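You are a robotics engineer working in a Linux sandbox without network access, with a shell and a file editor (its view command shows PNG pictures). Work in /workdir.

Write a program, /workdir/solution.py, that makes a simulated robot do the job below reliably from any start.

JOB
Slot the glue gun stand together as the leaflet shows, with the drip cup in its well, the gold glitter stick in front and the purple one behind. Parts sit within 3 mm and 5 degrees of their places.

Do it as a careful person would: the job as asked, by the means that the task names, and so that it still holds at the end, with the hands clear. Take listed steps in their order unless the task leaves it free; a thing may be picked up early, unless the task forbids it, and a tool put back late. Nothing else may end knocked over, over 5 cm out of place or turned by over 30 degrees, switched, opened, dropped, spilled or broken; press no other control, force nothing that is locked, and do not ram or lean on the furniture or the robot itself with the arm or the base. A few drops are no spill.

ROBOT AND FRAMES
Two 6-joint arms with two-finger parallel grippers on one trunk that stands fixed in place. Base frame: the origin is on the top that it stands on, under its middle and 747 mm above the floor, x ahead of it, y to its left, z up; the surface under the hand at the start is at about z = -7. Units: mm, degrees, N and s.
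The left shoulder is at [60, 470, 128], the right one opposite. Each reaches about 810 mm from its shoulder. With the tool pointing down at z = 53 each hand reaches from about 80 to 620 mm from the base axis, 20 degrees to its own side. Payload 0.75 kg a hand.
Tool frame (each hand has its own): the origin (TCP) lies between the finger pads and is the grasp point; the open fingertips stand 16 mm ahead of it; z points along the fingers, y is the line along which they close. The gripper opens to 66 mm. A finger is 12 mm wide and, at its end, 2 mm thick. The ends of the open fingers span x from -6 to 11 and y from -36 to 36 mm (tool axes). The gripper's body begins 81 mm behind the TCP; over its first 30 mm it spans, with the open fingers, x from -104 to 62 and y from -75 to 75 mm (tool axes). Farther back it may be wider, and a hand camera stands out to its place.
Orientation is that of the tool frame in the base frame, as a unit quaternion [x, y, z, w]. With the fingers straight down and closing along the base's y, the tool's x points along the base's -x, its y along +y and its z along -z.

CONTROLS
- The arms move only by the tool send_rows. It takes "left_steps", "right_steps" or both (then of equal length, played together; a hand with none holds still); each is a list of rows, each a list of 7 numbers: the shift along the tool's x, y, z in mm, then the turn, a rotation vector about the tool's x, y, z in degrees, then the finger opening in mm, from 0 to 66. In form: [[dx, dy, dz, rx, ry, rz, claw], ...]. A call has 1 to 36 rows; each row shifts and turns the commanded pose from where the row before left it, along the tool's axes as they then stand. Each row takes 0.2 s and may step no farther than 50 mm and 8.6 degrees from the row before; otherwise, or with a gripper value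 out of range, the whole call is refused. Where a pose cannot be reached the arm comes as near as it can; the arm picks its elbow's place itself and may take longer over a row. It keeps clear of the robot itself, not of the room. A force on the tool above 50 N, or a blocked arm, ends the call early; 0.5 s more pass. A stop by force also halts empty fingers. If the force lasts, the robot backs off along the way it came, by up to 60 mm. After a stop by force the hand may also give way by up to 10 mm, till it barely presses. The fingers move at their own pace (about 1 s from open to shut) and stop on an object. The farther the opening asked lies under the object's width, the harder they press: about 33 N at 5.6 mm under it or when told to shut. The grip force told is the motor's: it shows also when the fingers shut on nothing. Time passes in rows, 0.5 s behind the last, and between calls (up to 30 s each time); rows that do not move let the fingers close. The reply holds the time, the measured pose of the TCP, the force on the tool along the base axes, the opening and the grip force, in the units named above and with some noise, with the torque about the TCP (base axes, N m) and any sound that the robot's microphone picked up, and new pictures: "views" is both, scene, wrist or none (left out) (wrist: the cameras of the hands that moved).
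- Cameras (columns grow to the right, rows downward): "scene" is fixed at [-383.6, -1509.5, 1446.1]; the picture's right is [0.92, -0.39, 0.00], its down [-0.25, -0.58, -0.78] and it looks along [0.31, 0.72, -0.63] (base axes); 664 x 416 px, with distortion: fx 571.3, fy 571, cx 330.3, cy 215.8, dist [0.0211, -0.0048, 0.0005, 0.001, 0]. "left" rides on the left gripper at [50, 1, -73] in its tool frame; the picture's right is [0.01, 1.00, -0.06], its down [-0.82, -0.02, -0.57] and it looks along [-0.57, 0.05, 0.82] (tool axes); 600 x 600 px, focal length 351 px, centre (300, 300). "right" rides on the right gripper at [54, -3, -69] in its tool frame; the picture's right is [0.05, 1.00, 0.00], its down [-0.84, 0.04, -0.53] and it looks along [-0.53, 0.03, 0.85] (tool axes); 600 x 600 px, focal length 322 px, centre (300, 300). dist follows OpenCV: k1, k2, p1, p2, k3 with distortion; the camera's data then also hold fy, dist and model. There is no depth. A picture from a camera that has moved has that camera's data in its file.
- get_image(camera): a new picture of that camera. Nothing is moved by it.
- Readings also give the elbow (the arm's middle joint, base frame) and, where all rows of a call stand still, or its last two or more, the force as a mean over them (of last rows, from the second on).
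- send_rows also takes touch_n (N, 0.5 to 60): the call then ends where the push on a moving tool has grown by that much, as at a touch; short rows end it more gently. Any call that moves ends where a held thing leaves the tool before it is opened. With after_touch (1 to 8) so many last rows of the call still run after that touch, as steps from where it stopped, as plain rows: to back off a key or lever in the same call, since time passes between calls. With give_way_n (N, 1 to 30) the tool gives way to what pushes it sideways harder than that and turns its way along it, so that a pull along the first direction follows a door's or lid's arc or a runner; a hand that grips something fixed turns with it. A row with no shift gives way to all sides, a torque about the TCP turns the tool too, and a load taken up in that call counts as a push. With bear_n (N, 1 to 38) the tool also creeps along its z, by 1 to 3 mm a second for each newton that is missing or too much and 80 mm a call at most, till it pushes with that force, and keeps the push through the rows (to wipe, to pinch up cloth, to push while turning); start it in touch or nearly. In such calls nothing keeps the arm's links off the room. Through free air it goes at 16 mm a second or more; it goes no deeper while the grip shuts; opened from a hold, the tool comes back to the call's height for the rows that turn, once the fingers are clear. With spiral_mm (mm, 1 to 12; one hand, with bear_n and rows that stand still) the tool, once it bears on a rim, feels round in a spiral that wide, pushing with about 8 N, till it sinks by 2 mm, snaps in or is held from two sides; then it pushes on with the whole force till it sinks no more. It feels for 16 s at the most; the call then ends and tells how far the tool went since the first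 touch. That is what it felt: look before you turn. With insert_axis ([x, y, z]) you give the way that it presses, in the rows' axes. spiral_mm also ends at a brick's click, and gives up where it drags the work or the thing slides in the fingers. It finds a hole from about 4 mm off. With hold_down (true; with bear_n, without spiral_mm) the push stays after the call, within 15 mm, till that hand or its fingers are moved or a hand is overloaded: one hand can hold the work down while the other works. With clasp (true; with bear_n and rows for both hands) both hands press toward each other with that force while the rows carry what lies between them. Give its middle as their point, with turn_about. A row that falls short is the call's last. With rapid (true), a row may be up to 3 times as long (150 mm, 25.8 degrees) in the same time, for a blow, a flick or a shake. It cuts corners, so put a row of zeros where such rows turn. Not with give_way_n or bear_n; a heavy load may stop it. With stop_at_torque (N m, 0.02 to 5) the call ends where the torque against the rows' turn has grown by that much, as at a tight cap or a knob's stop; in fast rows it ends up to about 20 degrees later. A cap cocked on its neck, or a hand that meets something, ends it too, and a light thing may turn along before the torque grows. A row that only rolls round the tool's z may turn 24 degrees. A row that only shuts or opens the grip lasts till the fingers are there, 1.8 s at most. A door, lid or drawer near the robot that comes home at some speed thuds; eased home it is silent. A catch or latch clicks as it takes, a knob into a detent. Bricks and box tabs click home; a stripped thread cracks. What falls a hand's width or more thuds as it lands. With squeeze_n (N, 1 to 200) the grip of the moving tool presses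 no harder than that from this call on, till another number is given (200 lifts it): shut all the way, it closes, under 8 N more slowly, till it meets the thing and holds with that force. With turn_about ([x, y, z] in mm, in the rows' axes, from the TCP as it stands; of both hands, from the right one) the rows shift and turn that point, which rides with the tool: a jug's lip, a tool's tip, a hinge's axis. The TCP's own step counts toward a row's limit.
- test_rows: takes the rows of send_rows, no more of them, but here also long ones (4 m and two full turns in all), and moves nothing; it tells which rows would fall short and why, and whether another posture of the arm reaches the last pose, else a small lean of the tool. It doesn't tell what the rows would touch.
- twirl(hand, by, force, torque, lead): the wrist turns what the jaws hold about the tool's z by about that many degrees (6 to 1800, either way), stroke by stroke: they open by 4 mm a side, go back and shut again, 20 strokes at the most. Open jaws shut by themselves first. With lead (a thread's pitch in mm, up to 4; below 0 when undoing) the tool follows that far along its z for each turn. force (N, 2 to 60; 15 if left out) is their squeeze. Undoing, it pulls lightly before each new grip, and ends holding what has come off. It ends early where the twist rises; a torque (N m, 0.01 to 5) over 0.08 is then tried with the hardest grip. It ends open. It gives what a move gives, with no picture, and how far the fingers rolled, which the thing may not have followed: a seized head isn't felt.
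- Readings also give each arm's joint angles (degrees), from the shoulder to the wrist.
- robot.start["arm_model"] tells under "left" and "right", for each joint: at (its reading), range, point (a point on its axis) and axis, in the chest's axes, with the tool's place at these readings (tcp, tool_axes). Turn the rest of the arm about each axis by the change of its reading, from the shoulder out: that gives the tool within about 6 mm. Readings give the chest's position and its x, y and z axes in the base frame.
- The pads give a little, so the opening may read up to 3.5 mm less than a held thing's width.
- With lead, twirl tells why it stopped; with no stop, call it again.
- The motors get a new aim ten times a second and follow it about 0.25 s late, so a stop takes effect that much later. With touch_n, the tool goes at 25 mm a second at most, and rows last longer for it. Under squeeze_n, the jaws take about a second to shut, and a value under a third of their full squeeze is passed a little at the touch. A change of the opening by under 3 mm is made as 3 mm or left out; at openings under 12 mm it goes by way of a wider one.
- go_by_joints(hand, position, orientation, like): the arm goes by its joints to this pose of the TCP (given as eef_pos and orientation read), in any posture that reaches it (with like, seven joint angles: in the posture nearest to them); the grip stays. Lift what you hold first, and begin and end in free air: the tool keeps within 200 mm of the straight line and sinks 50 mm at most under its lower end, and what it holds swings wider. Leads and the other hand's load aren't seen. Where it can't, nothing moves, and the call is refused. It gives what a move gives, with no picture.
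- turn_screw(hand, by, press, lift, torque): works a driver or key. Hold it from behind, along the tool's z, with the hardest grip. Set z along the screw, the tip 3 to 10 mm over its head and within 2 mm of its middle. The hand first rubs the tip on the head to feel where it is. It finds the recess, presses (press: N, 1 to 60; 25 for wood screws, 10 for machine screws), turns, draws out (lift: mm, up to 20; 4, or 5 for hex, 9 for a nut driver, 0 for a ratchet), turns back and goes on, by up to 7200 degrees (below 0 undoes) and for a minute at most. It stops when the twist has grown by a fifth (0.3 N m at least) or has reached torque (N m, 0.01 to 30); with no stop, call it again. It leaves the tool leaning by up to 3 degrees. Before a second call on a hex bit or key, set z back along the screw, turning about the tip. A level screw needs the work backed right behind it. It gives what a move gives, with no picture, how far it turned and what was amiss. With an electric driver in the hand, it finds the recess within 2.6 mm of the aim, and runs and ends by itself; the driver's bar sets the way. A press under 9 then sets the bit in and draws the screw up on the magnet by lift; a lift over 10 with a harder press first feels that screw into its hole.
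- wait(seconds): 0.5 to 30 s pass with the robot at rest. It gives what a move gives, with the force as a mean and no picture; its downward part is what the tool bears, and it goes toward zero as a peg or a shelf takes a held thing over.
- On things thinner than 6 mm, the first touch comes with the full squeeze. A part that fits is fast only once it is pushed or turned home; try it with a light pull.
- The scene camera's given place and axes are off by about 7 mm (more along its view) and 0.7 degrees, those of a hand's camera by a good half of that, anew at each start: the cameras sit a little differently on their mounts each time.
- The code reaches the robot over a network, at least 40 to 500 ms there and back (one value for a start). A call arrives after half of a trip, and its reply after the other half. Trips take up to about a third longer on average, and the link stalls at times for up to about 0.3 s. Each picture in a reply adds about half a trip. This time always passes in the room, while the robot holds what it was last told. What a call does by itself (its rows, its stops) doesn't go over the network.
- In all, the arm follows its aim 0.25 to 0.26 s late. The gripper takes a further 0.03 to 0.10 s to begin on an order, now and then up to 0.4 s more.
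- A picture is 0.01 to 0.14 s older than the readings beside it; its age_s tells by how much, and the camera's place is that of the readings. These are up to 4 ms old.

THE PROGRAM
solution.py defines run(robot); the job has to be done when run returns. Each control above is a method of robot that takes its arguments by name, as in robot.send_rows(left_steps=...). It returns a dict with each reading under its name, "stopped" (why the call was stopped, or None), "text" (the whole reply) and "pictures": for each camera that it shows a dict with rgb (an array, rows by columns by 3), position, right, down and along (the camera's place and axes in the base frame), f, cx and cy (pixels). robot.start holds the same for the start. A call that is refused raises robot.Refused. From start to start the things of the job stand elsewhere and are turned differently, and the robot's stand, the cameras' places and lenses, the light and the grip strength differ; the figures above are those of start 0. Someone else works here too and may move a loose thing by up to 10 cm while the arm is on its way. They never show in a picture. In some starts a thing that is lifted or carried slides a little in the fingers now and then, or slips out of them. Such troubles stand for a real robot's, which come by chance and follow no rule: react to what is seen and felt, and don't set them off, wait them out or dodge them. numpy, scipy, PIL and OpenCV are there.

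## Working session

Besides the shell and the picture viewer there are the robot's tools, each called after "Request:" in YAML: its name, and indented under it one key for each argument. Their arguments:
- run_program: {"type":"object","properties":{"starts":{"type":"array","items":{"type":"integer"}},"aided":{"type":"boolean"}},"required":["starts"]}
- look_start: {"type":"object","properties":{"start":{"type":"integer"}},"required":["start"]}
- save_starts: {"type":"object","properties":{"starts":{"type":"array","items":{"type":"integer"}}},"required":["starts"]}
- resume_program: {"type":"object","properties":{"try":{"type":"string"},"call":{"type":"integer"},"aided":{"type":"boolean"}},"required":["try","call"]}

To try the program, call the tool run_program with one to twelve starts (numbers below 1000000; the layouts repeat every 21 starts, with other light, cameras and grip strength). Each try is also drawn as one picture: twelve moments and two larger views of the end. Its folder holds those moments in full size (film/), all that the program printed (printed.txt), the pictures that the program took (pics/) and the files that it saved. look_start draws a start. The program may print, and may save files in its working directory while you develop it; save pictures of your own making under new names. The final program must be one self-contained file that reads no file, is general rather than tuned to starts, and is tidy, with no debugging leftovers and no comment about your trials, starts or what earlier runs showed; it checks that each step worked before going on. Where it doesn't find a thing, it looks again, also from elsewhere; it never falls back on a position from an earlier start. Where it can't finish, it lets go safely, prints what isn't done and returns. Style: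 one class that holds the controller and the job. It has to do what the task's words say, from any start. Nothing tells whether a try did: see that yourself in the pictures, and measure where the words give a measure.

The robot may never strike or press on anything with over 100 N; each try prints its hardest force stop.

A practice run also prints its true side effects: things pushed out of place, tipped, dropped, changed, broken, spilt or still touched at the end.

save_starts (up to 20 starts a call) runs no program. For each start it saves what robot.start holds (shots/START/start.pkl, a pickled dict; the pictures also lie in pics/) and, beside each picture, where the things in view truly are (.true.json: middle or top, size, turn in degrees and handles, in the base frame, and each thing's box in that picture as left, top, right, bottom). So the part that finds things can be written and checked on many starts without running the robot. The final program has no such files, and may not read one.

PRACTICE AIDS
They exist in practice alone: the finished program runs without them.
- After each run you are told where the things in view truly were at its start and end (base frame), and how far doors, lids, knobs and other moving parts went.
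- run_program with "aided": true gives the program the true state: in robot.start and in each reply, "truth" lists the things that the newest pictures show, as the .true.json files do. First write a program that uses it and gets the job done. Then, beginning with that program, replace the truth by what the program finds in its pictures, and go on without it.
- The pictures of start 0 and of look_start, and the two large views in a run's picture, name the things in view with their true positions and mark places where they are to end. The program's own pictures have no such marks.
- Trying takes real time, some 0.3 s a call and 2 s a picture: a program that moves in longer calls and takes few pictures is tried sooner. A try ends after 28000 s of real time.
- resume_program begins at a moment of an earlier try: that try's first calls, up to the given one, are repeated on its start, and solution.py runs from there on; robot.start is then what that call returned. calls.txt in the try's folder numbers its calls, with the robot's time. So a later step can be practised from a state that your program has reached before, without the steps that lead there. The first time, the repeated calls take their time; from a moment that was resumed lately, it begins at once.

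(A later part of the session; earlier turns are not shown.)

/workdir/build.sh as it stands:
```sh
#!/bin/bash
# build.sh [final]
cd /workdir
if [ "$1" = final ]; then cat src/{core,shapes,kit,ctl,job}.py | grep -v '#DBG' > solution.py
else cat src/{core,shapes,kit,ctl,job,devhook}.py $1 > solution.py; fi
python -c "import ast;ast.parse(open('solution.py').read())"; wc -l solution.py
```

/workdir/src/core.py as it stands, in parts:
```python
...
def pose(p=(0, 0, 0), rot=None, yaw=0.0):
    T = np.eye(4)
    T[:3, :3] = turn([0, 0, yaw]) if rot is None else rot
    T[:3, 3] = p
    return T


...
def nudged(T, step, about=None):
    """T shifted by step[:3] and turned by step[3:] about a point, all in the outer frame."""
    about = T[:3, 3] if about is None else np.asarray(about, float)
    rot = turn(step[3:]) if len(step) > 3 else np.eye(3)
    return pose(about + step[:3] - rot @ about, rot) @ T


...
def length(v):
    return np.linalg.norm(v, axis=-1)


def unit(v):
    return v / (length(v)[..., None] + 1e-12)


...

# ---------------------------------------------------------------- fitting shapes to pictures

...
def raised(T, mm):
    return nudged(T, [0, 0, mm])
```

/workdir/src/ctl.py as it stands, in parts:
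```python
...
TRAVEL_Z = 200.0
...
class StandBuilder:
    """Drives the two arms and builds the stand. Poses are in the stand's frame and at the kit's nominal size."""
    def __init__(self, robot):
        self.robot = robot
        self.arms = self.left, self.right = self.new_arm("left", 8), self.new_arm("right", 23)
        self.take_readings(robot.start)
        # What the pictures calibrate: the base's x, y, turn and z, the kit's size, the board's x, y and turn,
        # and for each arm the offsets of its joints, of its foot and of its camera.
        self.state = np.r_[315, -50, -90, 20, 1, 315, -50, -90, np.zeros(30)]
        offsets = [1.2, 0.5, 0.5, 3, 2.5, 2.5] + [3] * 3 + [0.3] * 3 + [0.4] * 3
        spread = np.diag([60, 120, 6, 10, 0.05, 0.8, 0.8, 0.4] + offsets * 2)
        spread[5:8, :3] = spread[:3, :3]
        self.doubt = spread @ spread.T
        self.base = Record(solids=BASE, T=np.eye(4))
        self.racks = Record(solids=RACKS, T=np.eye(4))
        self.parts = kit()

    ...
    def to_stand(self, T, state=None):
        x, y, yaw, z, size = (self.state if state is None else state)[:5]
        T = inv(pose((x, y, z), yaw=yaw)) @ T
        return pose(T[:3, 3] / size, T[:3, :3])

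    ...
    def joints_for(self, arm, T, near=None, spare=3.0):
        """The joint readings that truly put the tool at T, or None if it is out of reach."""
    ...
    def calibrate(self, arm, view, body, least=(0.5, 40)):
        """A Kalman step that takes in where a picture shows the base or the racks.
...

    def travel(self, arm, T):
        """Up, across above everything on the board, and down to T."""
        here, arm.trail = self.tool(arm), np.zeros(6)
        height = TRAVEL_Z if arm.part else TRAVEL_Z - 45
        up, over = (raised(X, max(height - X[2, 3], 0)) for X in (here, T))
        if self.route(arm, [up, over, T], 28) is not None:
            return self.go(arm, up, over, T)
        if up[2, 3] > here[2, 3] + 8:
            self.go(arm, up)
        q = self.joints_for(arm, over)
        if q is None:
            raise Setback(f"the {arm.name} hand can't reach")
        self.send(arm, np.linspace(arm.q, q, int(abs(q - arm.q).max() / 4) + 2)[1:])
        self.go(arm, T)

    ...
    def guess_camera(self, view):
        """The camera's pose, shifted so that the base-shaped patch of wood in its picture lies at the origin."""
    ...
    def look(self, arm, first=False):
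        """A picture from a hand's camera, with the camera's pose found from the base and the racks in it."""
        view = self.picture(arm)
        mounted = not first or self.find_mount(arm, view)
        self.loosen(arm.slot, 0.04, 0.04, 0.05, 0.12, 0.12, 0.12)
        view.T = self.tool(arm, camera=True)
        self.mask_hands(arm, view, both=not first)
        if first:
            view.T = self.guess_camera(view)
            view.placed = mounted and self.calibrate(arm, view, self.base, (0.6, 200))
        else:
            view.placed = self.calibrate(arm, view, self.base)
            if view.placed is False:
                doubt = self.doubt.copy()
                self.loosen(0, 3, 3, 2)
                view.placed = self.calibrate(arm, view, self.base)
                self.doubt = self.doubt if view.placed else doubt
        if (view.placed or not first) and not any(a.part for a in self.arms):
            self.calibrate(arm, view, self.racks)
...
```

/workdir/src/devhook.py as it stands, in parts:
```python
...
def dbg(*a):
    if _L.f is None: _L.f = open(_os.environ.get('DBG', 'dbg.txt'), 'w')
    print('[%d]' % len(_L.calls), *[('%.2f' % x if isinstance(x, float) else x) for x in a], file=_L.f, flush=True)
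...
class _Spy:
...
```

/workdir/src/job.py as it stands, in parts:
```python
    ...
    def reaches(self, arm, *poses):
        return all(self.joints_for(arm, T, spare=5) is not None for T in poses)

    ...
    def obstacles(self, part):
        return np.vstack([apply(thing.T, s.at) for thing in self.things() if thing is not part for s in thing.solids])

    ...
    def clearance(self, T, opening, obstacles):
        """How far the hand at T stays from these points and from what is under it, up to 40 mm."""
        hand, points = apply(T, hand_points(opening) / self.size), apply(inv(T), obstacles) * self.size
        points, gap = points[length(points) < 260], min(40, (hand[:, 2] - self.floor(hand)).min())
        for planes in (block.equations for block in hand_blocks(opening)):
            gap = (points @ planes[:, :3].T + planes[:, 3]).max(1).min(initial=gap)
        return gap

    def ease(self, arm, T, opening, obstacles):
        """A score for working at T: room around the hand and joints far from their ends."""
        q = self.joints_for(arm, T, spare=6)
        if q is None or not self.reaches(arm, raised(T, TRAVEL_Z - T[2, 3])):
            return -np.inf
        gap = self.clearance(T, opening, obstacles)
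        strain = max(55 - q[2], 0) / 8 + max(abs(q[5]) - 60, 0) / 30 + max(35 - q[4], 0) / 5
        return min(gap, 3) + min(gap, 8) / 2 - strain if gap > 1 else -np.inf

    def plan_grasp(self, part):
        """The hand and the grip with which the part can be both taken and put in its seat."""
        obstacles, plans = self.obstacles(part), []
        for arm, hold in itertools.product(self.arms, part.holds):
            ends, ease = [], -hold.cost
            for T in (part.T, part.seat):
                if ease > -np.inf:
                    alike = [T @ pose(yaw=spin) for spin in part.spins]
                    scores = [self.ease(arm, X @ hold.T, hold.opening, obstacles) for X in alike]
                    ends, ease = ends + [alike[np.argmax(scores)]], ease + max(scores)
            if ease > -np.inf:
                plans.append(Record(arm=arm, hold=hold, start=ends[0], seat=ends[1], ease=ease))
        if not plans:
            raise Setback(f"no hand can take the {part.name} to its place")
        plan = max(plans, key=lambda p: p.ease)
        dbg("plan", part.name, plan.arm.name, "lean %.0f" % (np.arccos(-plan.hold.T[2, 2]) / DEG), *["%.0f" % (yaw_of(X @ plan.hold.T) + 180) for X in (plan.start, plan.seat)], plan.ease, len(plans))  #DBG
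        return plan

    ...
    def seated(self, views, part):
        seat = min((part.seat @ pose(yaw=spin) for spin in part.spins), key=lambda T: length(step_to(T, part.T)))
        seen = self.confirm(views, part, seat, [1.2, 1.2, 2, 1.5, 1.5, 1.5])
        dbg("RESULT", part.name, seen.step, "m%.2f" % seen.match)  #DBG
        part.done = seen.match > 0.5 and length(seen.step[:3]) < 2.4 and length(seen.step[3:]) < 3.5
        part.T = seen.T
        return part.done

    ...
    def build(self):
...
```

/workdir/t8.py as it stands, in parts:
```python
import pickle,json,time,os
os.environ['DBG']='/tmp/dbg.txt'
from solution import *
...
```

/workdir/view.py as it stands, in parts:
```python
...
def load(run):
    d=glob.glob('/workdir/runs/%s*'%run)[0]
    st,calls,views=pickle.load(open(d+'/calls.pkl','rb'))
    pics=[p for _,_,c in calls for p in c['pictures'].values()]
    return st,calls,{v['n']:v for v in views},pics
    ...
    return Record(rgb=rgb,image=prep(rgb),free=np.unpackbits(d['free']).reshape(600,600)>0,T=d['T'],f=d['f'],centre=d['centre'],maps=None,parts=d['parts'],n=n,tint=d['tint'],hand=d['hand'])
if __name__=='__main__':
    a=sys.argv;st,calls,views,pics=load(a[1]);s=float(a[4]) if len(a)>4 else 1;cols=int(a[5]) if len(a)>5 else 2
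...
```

View /tmp/m.png

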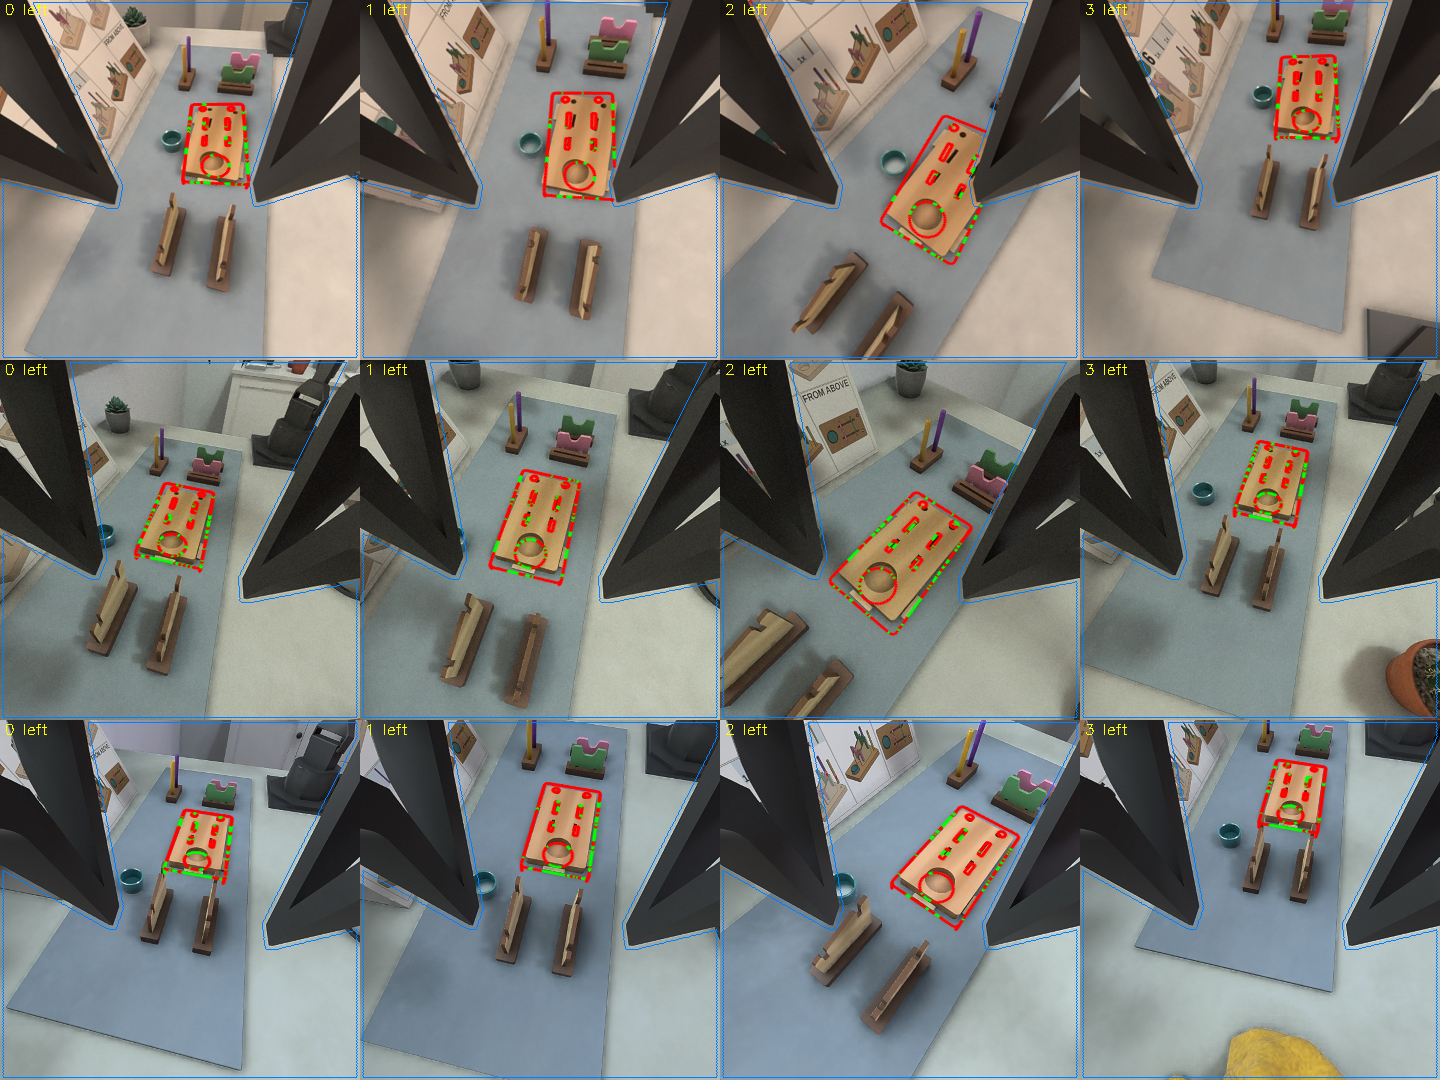

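```bash
cd /workdir && cat t8.py && cat dev.py | head -60 && cat > replay.py <<'E'
# replay.py RUN : re-executes the current solution against the recorded replies (as far as calls are of the same kind)
import sys,pickle,glob,os,numpy as np,cv2
os.environ['DBG']='/tmp/dbg.txt';os.environ['DUMP']='/tmp/calls.pkl'
class End(BaseException): pass
class Replay:
    class Refused(Exception): pass
    def __init__(s,run,upto=10**9):
        d=glob.glob('/workdir/runs/%s'%run)[0]
        s.start,s.calls,_=pickle.load(open(d+'/calls.pkl','rb'));s.i=0;s.upto=upto
    def __getattr__(s,name):
        def call(**k):
            if s.i>=min(len(s.calls),s.upto) or s.calls[s.i][0]!=name: raise End(s.i)
            r=dict(s.calls[s.i][2]);s.i+=1
            r['pictures']={h:{**p,'rgb':cv2.imdecode(p['rgb'],1)} for h,p in r['pictures'].items()}
            return r
        return call
def replay(run,upto=10**9):
    import solution as S
    job=S.StandBuilder(S._Spy(Replay(run,upto)))
    try: job.build()
    except End as e: print('replayed to',e)
    return S,job
if __name__=='__main__': replay(sys.argv[1],int(sys.argv[2]) if len(sys.argv)>2 else 10**9)
E
cat > t15.py <<'E'
from replay import *
S,j=replay('011_start8',75)
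p=j.parts[2]
for arm in j.arms:
  for h in p.holds[:6]:
    for name,T in(('start',p.T),('seat',p.seat)):
        out=[]
        for dz in (0,40,70,100,150):
            q=j.joints_for(arm,S.raised(T@h.T,dz),spare=-7)
            out.append(None if q is None else int(q[2]))
        print(arm.name,'lean %.0f'%(np.arccos(-h.T[2,2])/S.DEG),name,out,j.joints_for(arm,T@h.T,spare=-7), j.clearance(T@h.T,h.opening,j.obstacles(p)))
print(j.right.limits, j.state)
E
python t15.py
```

```text
import pickle,json,time,os
os.environ['DBG']='/tmp/dbg.txt'
from solution import *
class R:
    Refused=Exception
    def __init__(s,st): s.start=st
    def get_image(s,camera): return s.start
for s in range(20):
    st=pickle.load(open(f'shots/{s}/start.pkl','rb'));T=json.load(open(f'shots/{s}/pics/000_scene.true.json'))['things']
    b=[t for t in T if t['name']=='stand base'][0];tr=[*b['centre'][:2],b['yaw'],b['foot_top_z'][1],b['size'][0]/200]
    j=StandBuilder(R(st));t=time.time();pl=[int(bool(j.look(a,first=True).placed)) for a in j.arms];t1=time.time();err=j.state[:5]-tr
    if not any(pl): j.state[:5]=tr;j.state[5:8]=tr[:3]
    o=''
    for p,T in zip(j.parts,[p.racks[i] if p.racks else pose((-150,110,-18)) for p,i in zip(j.parts,(0,0,1,0,0,0,0))]): p.T=T
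    for p in j.parts:
        try: q=j.plan_grasp(p);o+=' %s%d/%.0f(%.0f)'%(q.arm.name[0],round(np.arccos(-q.hold.T[2,2])/DEG),yaw_of(q.seat@q.hold.T)+180,q.ease);p.T=q.seat
        except Setback: o+=' X'
    print(s,pl,err,step_to(j.racks.T,np.eye(4))[[0,1,5]],o,'%.1f %.1f'%(t1-t,time.time()-t1))
import sys,pickle,json,time
sys.path.insert(0,'/workdir/src')
from core import *
np.set_printoptions(precision=2,suppress=True,linewidth=170)
def mkview(p,TRW=np.eye(4)):
    rgb=p['rgb'];im=prep(rgb)
    free=np.zeros(rgb.shape[:2],bool);free[4:-4,4:-4]=True
    T=pose(p['position'],Rotation.from_matrix(np.array([p['right'],p['down'],p['along']]).T).as_matrix())
    return Record(rgb=rgb,image=im,free=free,T=inv(TRW)@T,read=T,f=p['f'],centre=np.array([p['cx'],p['cy']])-.5,maps=None)
def draw(v,bodies,others=(),s=2,crop=None):
    im=cv2.resize(v.rgb[...,::-1],None,fx=s,fy=s,interpolation=cv2.INTER_CUBIC)
    cs,_=cv2.findContours(cv2.resize(v.free.astype('u1'),None,fx=s,fy=s),cv2.RETR_LIST,1);cv2.drawContours(im,cs,-1,(255,128,0),1)
    for b in bodies:
        e=seen_edges(v,b,b.T,[*bodies,*others])
        if not len(e.at): continue
        o,c=edge_offsets(v,e,2)
        for uv,oo,cc in zip(e.uv,o,c):
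            cv2.circle(im,tuple(np.rint(((uv+.5)*s-.5)*8).astype(int)),7,(0,255,0) if abs(oo)<.8 and cc>.3 else (0,0,255),-1,cv2.LINE_AA,3)
    im=im[::-1,::-1]
    if crop is not None: im=im[int(crop[1]*s):int(crop[3]*s),int(crop[0]*s):int(crop[2]*s)]
    return im.copy()
def truthW(T):
    b=[t for t in T if t['name']=='stand base'][0];bd=[t for t in T if 'stand project board' in t['name']][0]
    return pose([*b['centre'][:2],b['foot_top_z'][1]],yaw=b['yaw']),bd['size'][0]/840
def darkfree(v):
    g=cv2.GaussianBlur(v.rgb,(0,0),1).astype(int);m=((g.max(2)<75)&(g.max(2)-g.min(2)<16)).astype('u1')
    m=cv2.morphologyEx(m,cv2.MORPH_OPEN,np.ones((7,7)));n,l,st,_=cv2.connectedComponentsWithStats(m)
    m=(st[:,4]>3000)[l]&(l>0); v.free&=cv2.dilate(m.astype('u1'),np.ones((11,11)))==0
from scipy.spatial import cKDTree
def prep(rgb): return cv2.GaussianBlur((rgb.astype('f4')/255)**2.2,(0,0),.6)
def bundle(build,P,views,fixed=(),reaches=(6,4,3,2,2,2),camsig=(8,8,8,3,3,3),psig=3,verbose=True):
    """build(P)->bodies (or function of view if takes two args)"""
    keys=[k for k in P if k not in fixed]
    def pts(bs): return np.vstack([apply(b.T,s.at*b.scale) for b in bs for s in b.solids])
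    for reach in reaches:
        bs=build(P);X=pts(bs);D=np.zeros((len(X),3,len(keys)))
        for j,k in enumerate(keys):
            for h in(1e-4,-1e-4):
                Y=pts(build({**P,k:P[k]+h}))
                if Y.shape==X.shape and abs(Y-X).max()<.01: D[...,j]=(Y-X)/h;break
        tree=cKDTree(X);H=np.eye(len(keys))/psig**2;g=np.zeros(len(keys));st=[];ms=[]
        for v in views:
            e=joined([seen_edges(v,b,b.T,bs) for b in bs]);o,c=edge_offsets(v,e,reach)
            A=(pixel_rates(v,e.at,v.T[:3,3])*e.normal[...,None]).sum(1);B=np.einsum('ni,nij->nj',A[:,:3],D[tree.query(e.at)[1]])
            w=c/(1+(o/(reach/3))**2)**1.5;Ai=np.linalg.inv((A.T*w)@A+np.diag(1/np.array(camsig,float)**2));AB=(A.T*w)@B;ga=(A.T*w)@o
            H+=(B.T*w)@B-AB.T@Ai@AB;g+=(B.T*w)@o-AB.T@Ai@ga;st.append((Ai,AB,ga));v.match=(c*np.exp(-.5*o**2/.64)).mean();ms.append(v.match)
        d=np.linalg.solve(H,g)
        for k,x in zip(keys,d):P[k]+=x
        for v,(Ai,AB,ga) in zip(views,st): v.T=inv(nudged(np.eye(4),Ai@(ga-AB@d),v.T[:3,3]))@v.T
    if verbose: print('match %.3f'%np.mean(ms),' '.join('%s=%.2f'%(k,P[k]) for k in keys))
    return P
exec(open('/workdir/src/shapes.py').read())
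SH={'stand side':SIDE,'nozzle rest':NOZZLE_REST,'barrel rest':BARREL_REST,'drip cup':CUP,'gold glitter stick':STICK,'purple glitter stick':STICK}
def covers(v,body,uv):
    d=np.c_[(uv-v.centre)/v.f,np.ones(len(uv))]*1500;T=inv(body.T)@v.T
    return np.any([blocks(s,apply(T,d),T[:3,3]) for s in body.solids],0)
no hand can take the nozzle rest to its place
replayed to 75
left lean 0 start [None, None, None, None, None] None 7.60814289620696
left lean 0 seat [66, 61, 56, 50, 36] [59.48 36.14 66.25 -0.47 77.92 60.71] 5.253854321901522
left lean 10 start [None, None, None, None, None] None 5.917975915939264
left lean 10 seat [72, 68, 63, 58, 47] [ 63.17  32.79  72.62 -10.08  70.93  67.22] 4.192430988813539
left lean 20 start [None, None, None, None, None] None 5.063114916651614
left lean 20 seat [78, 74, 70, 65, 56] [ 66.97  30.6   78.19 -21.02  65.58  75.79] 0.868986446926785
left lean 30 start [None, None, None, None, None] None 5.101948048756807
left lean 30 seat [82, 79, 76, 72, 63] [ 70.73  29.61  82.94 -33.12  62.36  86.06] -2.1036874568265933
left lean 40 start [None, None, None, None, None] None 4.073720581161927
left lean 40 seat [86, 83, 81, 77, 70] [ 74.28  29.85  86.86 -45.74  61.61  97.24] -5.216037083700383
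left lean 12 start [None, None, None, None, None] None 6.107982550416917
left lean 12 seat [57, 51, 46, 39, None] [55.4  41.62 57.44  9.65 87.78 55.65] 1.191286917537254
right lean 0 start [105, 102, 99, 95, 88] [ 48.96  15.78 105.66   3.11  59.11  48.81] 7.60814289620696
right lean 0 seat [46, 39, 30, None, None] [60.72 46.81 46.61  2.96 87.05 60.85] 5.253854321901522
right lean 10 start [111, 108, 105, 101, 95] [ 53.11  12.25 111.58  -6.99  50.86  58.98] 5.917975915939264
right lean 10 seat [56, 50, 44, 36, None] [64.05 41.76 56.44 -6.13 77.78 65.79] 4.192430988813539
right lean 20 start [117, 114, 111, 107, 101] [ 57.67   9.94 117.07 -20.79  44.55  73.43] 5.063114916651614
right lean 20 seat [64, 59, 55, 49, 34] [ 67.49  38.4   64.26 -16.44  70.49  73.05] 0.868986446926785
right lean 30 start [121, 119, 116, 113, 107] [ 62.46   9.1  121.97 -38.17  41.55  92.06] 5.101948048756807
right lean 30 seat [70, 66, 63, 58, 47] [ 70.91  36.5   70.63 -28.09  65.42  82.35] -2.1036874568265933
right lean 40 start [126, 123, 121, 118, 112] [ 67.23   9.94 126.1  -56.44  42.89 112.19] 4.073720581161927
right lean 40 seat [75, 72, 69, 65, 57] [ 74.14  35.97  75.75 -40.71  62.93  93.07] -5.216037083700383
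right lean 12 start [98, 95, 92, 88, 81] [44.63 21.26 98.15 11.76 70.2  40.88] 6.107982550416917
right lean 12 seat [28, None, None, None, None] [ 57.03  56.7   28.74  13.03 101.7   58.59] 1.191286917537254
[[-175.  175.]
 [-104.   70.]
 [   2.  178.]
 [-175.  175.]
 [-105.  126.]
 [-175.  175.]] [322.1   14.13 -87.61  23.43   0.94 322.11  14.08 -87.6   -0.19  -0.32   0.07   0.51  -0.03   0.92   0.48  -1.76  -0.06  -0.    -0.    -0.03  -0.01   0.27  -0.02   0.95  -0.1   -0.11  -2.91  -0.23
  -1.61  -0.5    1.72  -0.25  -0.03   0.05   0.06  -0.28   0.29  -0.05]
```

```bash
cd /workdir && python - <<'E'
import re
def sub(f,a,b):
    s=open(f).read();assert s.count(a)==1,(a,s.count(a));open(f,'w').write(s.replace(a,b))
sub('src/ctl.py','''        up, over = (raised(X, max(height - X[2, 3], 0)) for X in (here, T))
''','''        up, over = (self.overhead(arm, X, height) for X in (here, T))
''')
sub('src/ctl.py','''    def travel(self, arm, T):''','''    def overhead(self, arm, T, height):
        """The pose at that height over T, drawn toward the shoulder as far as the arm needs it."""
        inward = unit((self.to_stand(pose(arm.points[0]))[:3, 3] - T[:3, 3]) * [1, 1, 0])
        rise = max(height - T[2, 3], 0)
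        for share in np.linspace(0, 0.5, 6):
            over = nudged(raised(T, rise), inward * rise * share)
            if self.reaches(arm, over):
                break
        return over

    def travel(self, arm, T):''')
sub('src/ctl.py','''            view.T = self.guess_camera(view)
            view.placed = mounted and self.calibrate(arm, view, self.base, (0.6, 200))
''','''            guess = self.guess_camera(view)
            for farther in (1, 1.06, 0.94, 1.12, 0.88):
                view.T = pose(guess[:3, 3] * farther, guess[:3, :3])
                view.placed = mounted and self.calibrate(arm, view, self.base, (0.65, 200))
                if view.placed:
                    break
''')
sub('src/ctl.py','np.r_[315, -50, -90, 20, 1, 315','np.r_[315, -50, -90, 20, 0.97, 315')
sub('src/job.py','self.reaches(arm, raised(T, TRAVEL_Z - T[2, 3])):','self.reaches(arm, raised(T, 70)):')
sub('src/job.py','length(seen.step[:3]) < 2.4 and','length(seen.step[:3] * [1, 1, 0.6]) < 2.6 and')
open('sub.py','w').write("def sub(f,a,b):\n    f='/workdir/src/'+f+'.py';s=open(f).read();assert s.count(a)==1,(a,s.count(a));open(f,'w').write(s.replace(a,b))\n")
E
./build.sh; for s in 2 9 13; do python replay.py 011_start$s 5; cat /tmp/dbg.txt; done
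```

```text
1131 solution.py
replayed to 5
[3] mount left [ 4.66  1.33  0.12 -0.05 -0.02  0.72] 0.93
[3]    cal base m0.36 n482 [12.5  -7.17  1.5   1.91 -1.2  -7.89]
[3]    cal base m0.91 n436 [ 9.07 -2.9  -4.05  1.98  0.79 -8.09]
[3]    cal racks m0.64 n743 [-0.16 -0.08  0.02 -0.03  0.05  0.03]
[3] look #0 left k0.933 board [-0.07 -0.1   0.03]
[5]    cal base m0.91 n436 [-0.82  0.72 -1.68 -0.28  0.03 -0.13]
[5]    cal racks m0.70 n707 [ 0.17 -0.14 -0.29 -0.26 -0.   -0.08]
[5] look #1 left k0.934 board [-0.09 -0.14  0.03]
replayed to 5
[3] mount left [ 1.19 -3.17  0.58  0.02 -0.03  0.23] 0.88
[3]    cal base m0.39 n434 [21.16  5.81 -7.32 -0.2   3.81 -1.49]
[3]    cal base m0.93 n425 [ 20.16   3.09 -10.69  -2.24   2.77  -3.04]
[3]    cal racks m0.66 n736 [-0.05 -0.12 -0.   -0.11  0.06 -0.01]
[3] look #0 left k0.947 board [ 0.03 -0.1  -0.02]
[5]    cal base m0.94 n438 [ 0.11 -0.39 -0.31  0.17 -0.08  0.09]
[5]    cal racks m0.70 n734 [-0.11  0.12  0.17  0.09  0.    0.08]
[5] look #1 left k0.942 board [ 0.   -0.07 -0.  ]
replayed to 5
[3] mount left [ 1.59 -3.93 -0.04  0.01 -0.02  0.13] 0.92
[3]    cal base m0.33 n436 [ 9.85  1.06 -8.31 -0.2   0.33 -0.21]
[3]    cal base m0.94 n432 [ 24.96  -0.23 -10.74  -0.38   2.25  -0.7 ]
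[3]    cal racks m0.64 n770 [-0.17 -0.17 -0.09 -0.08  0.02  0.02]
[3] look #0 left k0.944 board [-0.19 -0.17  0.02]
[5]    cal base m0.94 n438 [-1.45 -0.06 -0.29 -0.05 -0.03 -0.02]
[5]    cal racks m0.66 n754 [-0.16  0.03  0.2  -0.08  0.02 -0.03]
[5] look #1 left k0.933 board [-0.19 -0.14  0.01]
```

Request:
run_program:
  starts: [107,218,324,430,536,642,748,854,960,1066,1172,1278]

```text
start 107: the program ran to its end; ended at 371 s after 260 calls; force stops 0; side effects: none; picture: runs/012_start107/film.png
truly, at the start (base frame, mm): stand side middle [255.0, 217.0, 43.0], turned -94.0 degrees; stand side middle [335.0, 211.0, 43.0], turned -94.0 degrees; nozzle rest middle [235.0, -264.0, 22.0], turned 172.0 degrees; barrel rest middle [252.0, -196.0, 25.0], turned 180.0 degrees; drip cup middle [371.0, 18.0, 11.0], turned -88.0 degrees; gold glitter stick middle [378.0, -182.0, 49.0], turned -5.0 degrees; purple glitter stick middle [375.0, -227.0, 49.0], turned 71.0 degrees; stand base middle [283.0, -1.0, 7.0], turned -94.0 degrees; glue gun stand project board middle [320.0, -3.0, 3.0], turned -94.0 degrees; glue gun stand leaflet middle [588.0, -56.0, 123.0], turned -94.0 degrees
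truly, at the end (base frame, mm): stand side middle [261.0, -17.0, 45.0], turned -94.0 degrees; stand side middle [302.0, -20.0, 45.0], turned -94.0 degrees; nozzle rest middle [284.0, 10.0, 54.0], turned 176.0 degrees; barrel rest middle [280.0, -44.0, 76.0], turned 176.0 degrees; drip cup middle [287.0, 59.0, 16.0], turned -177.0 degrees; gold glitter stick middle [250.0, -78.0, 50.0], turned 55.0 degrees; purple glitter stick middle [306.0, -82.0, 50.0], turned 160.0 degrees; stand base middle [283.0, 0.0, 7.0], turned -94.0 degrees; glue gun stand project board middle [320.0, -3.0, 3.0], turned -94.0 degrees; yellow t-shirt middle [283.0, 557.0, 25.0], its own corners (two of the hem, then the upper outer ends) [[221.0, 536.0, -8.0], [275.0, 580.0, -8.0], [387.0, 539.0, -8.0], [304.0, 516.0, -9.0]], the middle of its top edge [297.0, 534.0, 67.0], 17% lying open; white-potted succulent middle [573.0, -406.0, 43.0], turned 172.0 degrees; glue gun stand leaflet middle [588.0, -56.0, 123.0], turned -94.0 degrees

start 218: the program ran to its end; ended at 368 s after 258 calls; force stops 0; side effects: none; picture: runs/012_start218/film.png
truly, at the start (base frame, mm): stand side middle [270.0, 231.0, 49.0], turned -88.0 degrees; stand side middle [350.0, 234.0, 49.0], turned -88.0 degrees; nozzle rest middle [310.0, -165.0, 32.0], turned 2.0 degrees; barrel rest middle [313.0, -236.0, 35.0], turned 2.0 degrees; drip cup middle [436.0, 165.0, 17.0], turned 81.0 degrees; gold glitter stick middle [437.0, -156.0, 56.0], turned 94.0 degrees; purple glitter stick middle [439.0, -202.0, 56.0], turned 169.0 degrees; stand base middle [321.0, 15.0, 13.0], turned -88.0 degrees; glue gun stand project board middle [359.0, 17.0, 9.0], turned -88.0 degrees;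 glue gun stand leaflet middle [619.0, 17.0, 129.0], turned -88.0 degrees
truly, at the end (base frame, mm): stand side middle [302.0, -6.0, 51.0], turned -88.0 degrees; stand side middle [344.0, -4.0, 51.0], turned -88.0 degrees; nozzle rest middle [322.0, 24.0, 60.0], turned 2.0 degrees; barrel rest middle [324.0, -32.0, 82.0], turned 2.0 degrees; drip cup middle [320.0, 74.0, 22.0], turned 90.0 degrees; gold glitter stick middle [297.0, -68.0, 57.0], turned 171.0 degrees; purple glitter stick middle [354.0, -65.0, 57.0], turned -101.0 degrees; stand base middle [322.0, 14.0, 13.0], turned -88.0 degrees; glue gun stand project board middle [359.0, 16.0, 9.0], turned -88.0 degrees; yellow t-shirt middle [260.0, 569.0, 31.0], its own corners (two of the hem, then the upper outer ends) [[201.0, 542.0, -3.0], [250.0, 591.0, -3.0], [366.0, 563.0, -2.0], [286.0, 531.0, -3.0]], the middle of its top edge [277.0, 548.0, 73.0], 17% lying open; glue gun stand leaflet middle [619.0, 17.0, 129.0], turned -88.0 degrees

start 324: the program ran to its end; ended at 313 s after 204 calls; force stops 0; side effects: none; picture: runs/012_start324/film.png
truly, at the start (base frame, mm): stand side middle [304.0, 177.0, 43.0], turned -93.0 degrees; stand side middle [384.0, 172.0, 43.0], turned -93.0 degrees; nozzle rest middle [301.0, -242.0, 22.0], turned -179.0 degrees; barrel rest middle [299.0, -290.0, 29.0], turned 177.0 degrees; drip cup middle [461.0, 37.0, 11.0], turned -83.0 degrees; gold glitter stick middle [431.0, -224.0, 50.0], turned -158.0 degrees; purple glitter stick middle [428.0, -269.0, 50.0], turned 61.0 degrees; stand base middle [333.0, -42.0, 7.0], turned -93.0 degrees; glue gun stand project board middle [371.0, -44.0, 3.0], turned -93.0 degrees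; glue gun stand leaflet middle [641.0, -9.0, 123.0], turned -95.0 degrees; cactus middle [96.0, 278.0, 71.0], turned -102.0 degrees; grey-potted succulent middle [635.0, -474.0, 43.0], turned -32.0 degrees
truly, at the end (base frame, mm): stand side middle [313.0, -61.0, 45.0], turned -93.0 degrees; stand side middle [354.0, -63.0, 45.0], turned -93.0 degrees; nozzle rest middle [335.0, -34.0, 54.0], turned 177.0 degrees; barrel rest middle [332.0, -88.0, 76.0], turned 177.0 degrees; drip cup middle [339.0, 17.0, 16.0], turned -145.0 degrees; gold glitter stick middle [431.0, -224.0, 50.0], turned -158.0 degrees; purple glitter stick middle [428.0, -269.0, 50.0], turned 61.0 degrees; cactus middle [96.0, 278.0, 71.0], turned -102.0 degrees; stand base middle [335.0, -43.0, 7.0], turned -93.0 degrees; glue gun stand project board middle [371.0, -44.0, 3.0], turned -93.0 degrees; yellow t-shirt middle [329.0, 515.0, 25.0], its own corners (two of the hem, then the upper outer ends) [[268.0, 494.0, -8.0], [321.0, 539.0, -8.0], [434.0, 498.0, -8.0], [351.0, 475.0, -9.0]], the middle of its top edge [343.0, 493.0, 67.0], 17% lying open; glue gun stand leaflet middle [641.0, -9.0, 123.0], turned -95.0 degrees
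the gold stick is not where it was
the gold stick is not where it was
the gold stick is not where it was
not done: gold stick

start 430: the program ran to its end; ended at 414 s after 238 calls; force stops 0; side effects: none; picture: runs/012_start430/film.png
truly, at the start (base frame, mm): stand side middle [273.0, 172.0, 50.0], turned -91.0 degrees; stand side middle [358.0, 171.0, 50.0], turned -91.0 degrees; nozzle rest middle [310.0, -227.0, 28.0], turned 3.0 degrees; barrel rest middle [291.0, -323.0, 35.0], turned -1.0 degrees; drip cup middle [400.0, 126.0, 16.0], turned -93.0 degrees; gold glitter stick middle [427.0, -246.0, 57.0], turned -138.0 degrees; purple glitter stick middle [426.0, -294.0, 57.0], turned -45.0 degrees; stand base middle [315.0, -58.0, 12.0], turned -91.0 degrees; glue gun stand project board middle [355.0, -59.0, 7.0], turned -91.0 degrees; glue gun stand leaflet middle [628.0, -99.0, 127.0], turned -91.0 degrees; yellow t-shirt middle [287.0, 498.0, 29.0], its own corners (two of the hem, then the upper outer ends) [[226.0, 474.0, -5.0], [277.0, 521.0, -5.0], [392.0, 486.0, -5.0], [310.0, 459.0, -5.0]], the middle of its top edge [302.0, 476.0, 71.0], 17% lying open
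truly, at the end (base frame, mm): stand side middle [293.0, -78.0, 52.0], turned -91.0 degrees; stand side middle [337.0, -78.0, 52.0], turned -91.0 degrees; nozzle rest middle [315.0, -48.0, 62.0], turned 0.0 degrees; barrel rest middle [314.0, -106.0, 85.0], turned -1.0 degrees; drip cup middle [315.0, 6.0, 21.0], turned -92.0 degrees; gold glitter stick middle [284.0, -143.0, 58.0], turned -80.0 degrees; purple glitter stick middle [344.0, -144.0, 58.0], turned 76.0 degrees; stand base middle [315.0, -58.0, 12.0], turned -91.0 degrees; yellow t-shirt middle [287.0, 498.0, 29.0], its own corners (two of the hem, then the upper outer ends) [[226.0, 474.0, -5.0], [277.0, 521.0, -5.0], [392.0, 486.0, -5.0], [310.0, 459.0, -5.0]], the middle of its top edge [302.0, 476.0, 71.0], 17% lying open; glue gun stand project board middle [355.0, -59.0, 7.0], turned -91.0 degrees; glue gun stand leaflet middle [628.0, -99.0, 127.0], turned -91.0 degrees
the drip cup is not where it was

start 536: the program ran to its end; ended at 397 s after 263 calls; force stops 0; side effects: none; picture: runs/012_start536/film.png
truly, at the start (base frame, mm): stand side middle [264.0, 181.0, 48.0], turned -89.0 degrees; stand side middle [345.0, 182.0, 48.0], turned -89.0 degrees; nozzle rest middle [286.0, -269.0, 27.0], turned 179.0 degrees; barrel rest middle [294.0, -219.0, 34.0], turned -179.0 degrees; drip cup middle [439.0, -34.0, 16.0], turned -4.0 degrees; gold glitter stick middle [423.0, -214.0, 55.0], turned -7.0 degrees; purple glitter stick middle [423.0, -260.0, 55.0], turned -163.0 degrees; stand base middle [310.0, -38.0, 12.0], turned -89.0 degrees; glue gun stand project board middle [349.0, -37.0, 8.0], turned -89.0 degrees; glue gun stand leaflet middle [621.0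, -33.0, 128.0], turned -89.0 degrees
truly, at the end (base frame, mm): stand side middle [291.0, -56.0, 50.0], turned -89.0 degrees; stand side middle [333.0, -55.0, 50.0], turned -89.0 degrees; nozzle rest middle [312.0, -27.0, 60.0], turned -179.0 degrees; barrel rest middle [313.0, -82.0, 82.0], turned -179.0 degrees; drip cup middle [311.0, 26.0, 21.0], turned 61.0 degrees; gold glitter stick middle [285.0, -119.0, 56.0], turned 81.0 degrees; purple glitter stick middle [342.0, -117.0, 56.0], turned -74.0 degrees; stand base middle [312.0, -36.0, 12.0], turned -89.0 degrees; glue gun stand project board middle [349.0, -37.0, 8.0], turned -89.0 degrees; yellow t-shirt middle [265.0, 518.0, 30.0], its own corners (two of the hem, then the upper outer ends) [[205.0, 492.0, -4.0], [255.0, 540.0, -4.0], [371.0, 508.0, -4.0], [290.0, 479.0, -4.0]], the middle of its top edge [281.0, 496.0, 72.0], 17% lying open; clear tub middle [541.0, 515.0, 61.0], turned -137.0 degrees; glue gun stand leaflet middle [621.0, -33.0, 128.0], turned -89.0 degrees

start 642: the program ran to its end; ended at 346 s after 212 calls; force stops 0; side effects: none; picture: runs/012_start642/film.png
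truly, at the start (base frame, mm): stand side middle [271.0, 178.0, 45.0], turned -94.0 degrees; stand side middle [350.0, 172.0, 45.0], turned -94.0 degrees; nozzle rest middle [261.0, -282.0, 28.0], turned 176.0 degrees; barrel rest middle [266.0, -212.0, 31.0], turned 176.0 degrees; drip cup middle [395.0, 19.0, 13.0], turned 3.0 degrees; gold glitter stick middle [391.0, -217.0, 51.0], turned 111.0 degrees; purple glitter stick middle [388.0, -262.0, 51.0], turned 179.0 degrees; stand base middle [298.0, -38.0, 10.0], turned -94.0 degrees; glue gun stand project board middle [334.0, -41.0, 5.0], turned -94.0 degrees; glue gun stand leaflet middle [607.0, -60.0, 126.0], turned -94.0 degrees
truly, at the end (base frame, mm): stand side middle [277.0, -56.0, 47.0], turned -94.0 degrees; stand side middle [318.0, -59.0, 47.0], turned -94.0 degrees; nozzle rest middle [299.0, -30.0, 56.0], turned 176.0 degrees; barrel rest middle [295.0, -83.0, 77.0], turned 176.0 degrees; drip cup middle [302.0, 20.0, 22.0], turned -58.0 degrees; gold glitter stick middle [392.0, -218.0, 51.0], turned 111.0 degrees; purple glitter stick middle [388.0, -262.0, 51.0], turned 179.0 degrees; stand base middle [298.0, -39.0, 10.0], turned -94.0 degrees; glue gun stand project board middle [335.0, -41.0, 5.0], turned -94.0 degrees; yellow t-shirt middle [299.0, 520.0, 28.0], its own corners (two of the hem, then the upper outer ends) [[237.0, 499.0, -6.0], [291.0, 543.0, -6.0], [403.0, 501.0, -6.0], [320.0, 479.0, -6.0]], the middle of its top edge [313.0, 497.0, 70.0], 17% lying open; grey-potted succulent middle [518.0, 519.0, 45.0], turned 105.0 degrees; brush pot middle [588.0, -470.0, 40.0], turned -88.0 degrees; glue gun stand leaflet middle [607.0, -60.0, 126.0], turned -94.0 degrees
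the drip cup doesn't sit right
the drip cup is not where it was
the drip cup is not where it was
not done: drip cup

start 748: the program ran to its end; ended at 347 s after 240 calls; force stops 0; side effects: none; picture: runs/012_start748/film.png
truly, at the start (base frame, mm): stand side middle [282.0, 80.0, 46.0], turned -90.0 degrees; stand side middle [362.0, 80.0, 46.0], turned -90.0 degrees; nozzle rest middle [302.0, -362.0, 25.0], turned -180.0 degrees; barrel rest middle [307.0, -313.0, 32.0], turned -180.0 degrees; drip cup middle [426.0, 25.0, 14.0], turned -12.0 degrees; gold glitter stick middle [433.0, -309.0, 52.0], turned -117.0 degrees; purple glitter stick middle [434.0, -354.0, 52.0], turned 26.0 degrees; stand base middle [325.0, -135.0, 10.0], turned -90.0 degrees; glue gun stand project board middle [363.0, -135.0, 6.0], turned -90.0 degrees; glue gun stand leaflet middle [632.0, -125.0, 126.0], turned -89.0 degrees
truly, at the end (base frame, mm): stand side middle [305.0, -154.0, 48.0], turned -89.0 degrees; stand side middle [346.0, -154.0, 48.0], turned -89.0 degrees; nozzle rest middle [325.0, -126.0, 57.0], turned -180.0 degrees; barrel rest middle [326.0, -181.0, 79.0], turned -180.0 degrees; drip cup middle [326.0, -75.0, 19.0], turned -13.0 degrees; gold glitter stick middle [298.0, -215.0, 53.0], turned -71.0 degrees; purple glitter stick middle [354.0, -215.0, 53.0], turned 146.0 degrees; stand base middle [326.0, -136.0, 10.0], turned -90.0 degrees; glue gun stand project board middle [363.0, -135.0, 6.0], turned -90.0 degrees; yellow t-shirt middle [285.0, 421.0, 28.0], its own corners (two of the hem, then the upper outer ends) [[225.0, 396.0, -5.0], [275.0, 443.0, -5.0], [391.0, 410.0, -5.0], [309.0, 382.0, -6.0]],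 the middle of its top edge [301.0, 399.0, 70.0], 17% lying open; glue gun stand leaflet middle [632.0, -125.0, 126.0], turned -89.0 degrees

start 854: the program ran to its end; ended at 405 s after 237 calls; force stops 0; side effects: none; picture: runs/012_start854/film.png
truly, at the start (base frame, mm): stand side middle [280.0, 104.0, 53.0], turned -93.0 degrees; stand side middle [363.0, 100.0, 53.0], turned -93.0 degrees; nozzle rest middle [285.0, -305.0, 35.0], turned -3.0 degrees; barrel rest middle [281.0, -378.0, 38.0], turned -3.0 degrees; drip cup middle [436.0, 49.0, 20.0], turned -56.0 degrees; gold glitter stick middle [416.0, -308.0, 60.0], turned 79.0 degrees; purple glitter stick middle [414.0, -354.0, 60.0], turned 140.0 degrees; stand base middle [313.0, -121.0, 16.0], turned -93.0 degrees; glue gun stand project board middle [352.0, -123.0, 11.0], turned -93.0 degrees; glue gun stand leaflet middle [625.0, -137.0, 131.0], turned -93.0 degrees; cactus middle [620.0, -580.0, 79.0], turned -76.0 degrees
truly, at the end (base frame, mm): stand side middle [291.0, -140.0, 55.0], turned -93.0 degrees; stand side middle [334.0, -142.0, 55.0], turned -93.0 degrees; nozzle rest middle [314.0, -112.0, 64.0], turned -3.0 degrees; barrel rest middle [311.0, -168.0, 87.0], turned -3.0 degrees; drip cup middle [316.0, -59.0, 25.0], turned -26.0 degrees; gold glitter stick middle [281.0, -202.0, 61.0], turned 169.0 degrees; purple glitter stick middle [339.0, -205.0, 61.0], turned -100.0 degrees; stand base middle [314.0, -121.0, 16.0], turned -93.0 degrees; yellow t-shirt middle [303.0, 436.0, 33.0], its own corners (two of the hem, then the upper outer ends) [[242.0, 414.0, 0.0], [295.0, 459.0, 0.0], [409.0, 420.0, 0.0], [326.0, 396.0, -1.0]], the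 middle of its top edge [318.0, 413.0, 75.0], 17% lying open; glue gun stand project board middle [352.0, -123.0, 11.0], turned -93.0 degrees; glue gun stand leaflet middle [625.0, -137.0, 131.0], turned -93.0 degrees

start 960: the program ran to its end; ended at 194 s after 126 calls; force stops 0; side effects: none; picture: runs/012_start960/film.png
truly, at the start (base frame, mm): stand side middle [264.0, 183.0, 53.0], turned -88.0 degrees; stand side middle [347.0, 185.0, 53.0], turned -88.0 degrees; nozzle rest middle [305.0, -302.0, 35.0], turned -178.0 degrees; barrel rest middle [303.0, -229.0, 38.0], turned -178.0 degrees; drip cup middle [425.0, -11.0, 19.0], turned 96.0 degrees; gold glitter stick middle [435.0, -220.0, 60.0], turned -126.0 degrees; purple glitter stick middle [437.0, -267.0, 60.0], turned 8.0 degrees; stand base middle [316.0, -42.0, 15.0], turned -88.0 degrees; glue gun stand project board middle [355.0, -40.0, 11.0], turned -88.0 degrees; glue gun stand leaflet middle [629.0, -105.0, 130.0], turned -88.0 degrees
truly, at the end (base frame, mm): stand side middle [295.0, -61.0, 55.0], turned -88.0 degrees; stand side middle [338.0, -59.0, 55.0], turned -88.0 degrees; nozzle rest middle [397.0, -91.0, 19.0], turned 76.0 degrees; barrel rest middle [303.0, -229.0, 38.0], turned -178.0 degrees; drip cup middle [425.0, -11.0, 19.0], turned 96.0 degrees; gold glitter stick middle [435.0, -220.0, 60.0], turned -126.0 degrees; purple glitter stick middle [437.0, -267.0, 60.0], turned 8.0 degrees; stand base middle [315.0, -40.0, 15.0], turned -88.0 degrees; yellow t-shirt middle [260.0, 513.0, 33.0], its own corners (two of the hem, then the upper outer ends) [[201.0, 486.0, -1.0], [250.0, 535.0, -1.0], [366.0, 506.0, -1.0], [286.0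, 475.0, -1.0]], the middle of its top edge [277.0, 492.0, 74.0], 17% lying open; glue gun stand project board middle [355.0, -40.0, 11.0], turned -88.0 degrees; glue gun stand leaflet middle [629.0, -105.0, 130.0], turned -88.0 degrees; grey-potted succulent middle [664.0, 253.0, 50.0], turned 10.0 degrees
the right hand was stopped
the nozzle rest can't be found
the nozzle rest can't be found
not done: nozzle rest

start 1066: the program ran to its end; ended at 383 s after 257 calls; force stops 0; side effects: none; picture: runs/012_start1066/film.png
truly, at the start (base frame, mm): stand side middle [262.0, 196.0, 49.0], turned -88.0 degrees; stand side middle [347.0, 199.0, 49.0], turned -88.0 degrees; nozzle rest middle [303.0, -296.0, 31.0], turned -178.0 degrees; barrel rest middle [300.0, -221.0, 34.0], turned -178.0 degrees; drip cup middle [427.0, 78.0, 15.0], turned -131.0 degrees; gold glitter stick middle [434.0, -213.0, 56.0], turned -151.0 degrees; purple glitter stick middle [436.0, -261.0, 56.0], turned -7.0 degrees; stand base middle [314.0, -31.0, 11.0], turned -88.0 degrees; glue gun stand project board middle [354.0, -30.0, 6.0], turned -88.0 degrees; glue gun stand leaflet middle [624.0, -7.0, 126.0], turned -87.0 degrees; grey-potted succulent middle [670.0, -389.0, 45.0], turned 143.0 degrees
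truly, at the end (base frame, mm): stand side middle [294.0, -51.0, 51.0], turned -88.0 degrees; stand side middle [338.0, -49.0, 51.0], turned -88.0 degrees; nozzle rest middle [315.0, -20.0, 61.0], turned -178.0 degrees; barrel rest middle [317.0, -77.0, 84.0], turned -178.0 degrees; drip cup middle [314.0, 34.0, 20.0], turned -131.0 degrees; gold glitter stick middle [288.0, -116.0, 57.0], turned -90.0 degrees; purple glitter stick middle [348.0, -114.0, 57.0], turned 112.0 degrees; stand base middle [315.0, -30.0, 11.0], turned -88.0 degrees; yellow t-shirt middle [261.0, 524.0, 28.0], its own corners (two of the hem, then the upper outer ends) [[202.0, 497.0, -6.0], [251.0, 546.0, -6.0], [367.0, 516.0, -6.0], [286.0, 485.0, -6.0]], the middle of its top edge [277.0, 502.0, 70.0], 17% lying open; glue gun stand project board middle [354.0, -30.0, 6.0], turned -88.0 degrees; grey-potted succulent middle [670.0, -389.0, 45.0], turned 143.0 degrees; glue gun stand leaflet middle [624.0, -7.0, 126.0], turned -87.0 degrees

start 1172: the program ran to its end; ended at 405 s after 248 calls; force stops 0; side effects: none; picture: runs/012_start1172/film.png
truly, at the start (base frame, mm): stand side middle [281.0, 86.0, 52.0], turned -92.0 degrees; stand side middle [361.0, 83.0, 52.0], turned -92.0 degrees; nozzle rest middle [289.0, -310.0, 35.0], turned 178.0 degrees; barrel rest middle [286.0, -381.0, 38.0], turned 178.0 degrees; drip cup middle [445.0, -108.0, 20.0], turned 90.0 degrees; gold glitter stick middle [416.0, -312.0, 59.0], turned -29.0 degrees; purple glitter stick middle [414.0, -357.0, 59.0], turned -80.0 degrees; yellow t-shirt middle [298.0, 425.0, 34.0], its own corners (two of the hem, then the upper outer ends) [[238.0, 403.0, 1.0],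 [290.0, 448.0, 1.0], [404.0, 410.0, 1.0], [321.0, 385.0, 0.0]], the middle of its top edge [313.0, 403.0, 76.0], 17% lying open; glue gun stand leaflet middle [625.0, -145.0, 132.0], turned -92.0 degrees; glue gun stand project board middle [352.0, -134.0, 12.0], turned -92.0 degrees; stand base middle [315.0, -132.0, 16.0], turned -92.0 degrees
truly, at the end (base frame, mm): stand side middle [294.0, -149.0, 54.0], turned -92.0 degrees; stand side middle [336.0, -150.0, 54.0], turned -92.0 degrees; nozzle rest middle [316.0, -122.0, 64.0], turned 178.0 degrees; barrel rest middle [314.0, -176.0, 85.0], turned 178.0 degrees; drip cup middle [319.0, -71.0, 25.0], turned 150.0 degrees; gold glitter stick middle [284.0, -210.0, 60.0], turned 30.0 degrees; purple glitter stick middle [341.0, -213.0, 60.0], turned 39.0 degrees; stand base middle [316.0, -131.0, 16.0], turned -92.0 degrees; glue gun stand project board middle [352.0, -134.0, 12.0], turned -92.0 degrees; yellow t-shirt middle [298.0, 425.0, 34.0], its own corners (two of the hem, then the upper outer ends) [[238.0, 403.0, 1.0], [290.0, 448.0, 1.0], [404.0, 410.0, 1.0], [321.0, 385.0, 0.0]], the middle of its top edge [313.0, 403.0, 76.0], 17% lying open; glue gun stand leaflet middle [625.0, -145.0, 132.0], turned -92.0 degrees

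start 1278: the program ran to its end; ended at 455 s after 264 calls; force stops 0; side effects: none; picture: runs/012_start1278/film.png
truly, at the start (base frame, mm): stand side middle [278.0, 192.0, 53.0], turned -89.0 degrees; stand side middle [359.0, 193.0, 53.0], turned -89.0 degrees; nozzle rest middle [307.0, -278.0, 35.0], turned -179.0 degrees; barrel rest middle [306.0, -206.0, 38.0], turned -179.0 degrees; drip cup middle [396.0, 154.0, 20.0], turned 152.0 degrees; gold glitter stick middle [434.0, -201.0, 59.0], turned 76.0 degrees; purple glitter stick middle [435.0, -247.0, 59.0], turned 106.0 degrees; stand base middle [323.0, -26.0, 16.0], turned -89.0 degrees; glue gun stand project board middle [361.0, -25.0, 12.0], turned -89.0 degrees; glue gun stand leaflet middle [626.0, 14.0, 132.0], turned -88.0 degrees; grey-potted succulent middle [668.0, -401.0, 52.0], turned -113.0 degrees
truly, at the end (base frame, mm): stand side middle [303.0, -45.0, 54.0], turned -89.0 degrees; stand side middle [345.0, -45.0, 54.0], turned -89.0 degrees; nozzle rest middle [323.0, -17.0, 64.0], turned -180.0 degrees; barrel rest middle [324.0, -72.0, 86.0], turned -179.0 degrees; drip cup middle [323.0, 34.0, 25.0], turned 91.0 degrees; gold glitter stick middle [434.0, -201.0, 59.0], turned 76.0 degrees; purple glitter stick middle [435.0, -247.0, 59.0], turned 106.0 degrees; stand base middle [323.0, -26.0, 16.0], turned -89.0 degrees; glue gun stand project board middle [361.0, -25.0, 12.0], turned -89.0 degrees; yellow t-shirt middle [279.0, 530.0, 34.0], its own corners (two of the hem, then the upper outer ends) [[220.0, 505.0, 1.0], [270.0, 553.0, 1.0], [385.0, 520.0, 1.0], [304.0, 491.0, 0.0]], the middle of its top edge [295.0, 509.0, 76.0], 17%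 lying open; glue gun stand leaflet middle [626.0, 14.0, 132.0], turned -88.0 degrees; grey-potted succulent middle [668.0, -401.0, 52.0], turned -113.0 degrees
the gold stick is not where it was
the gold stick is not where it was
the gold stick is not where it was
not done: gold stick
```

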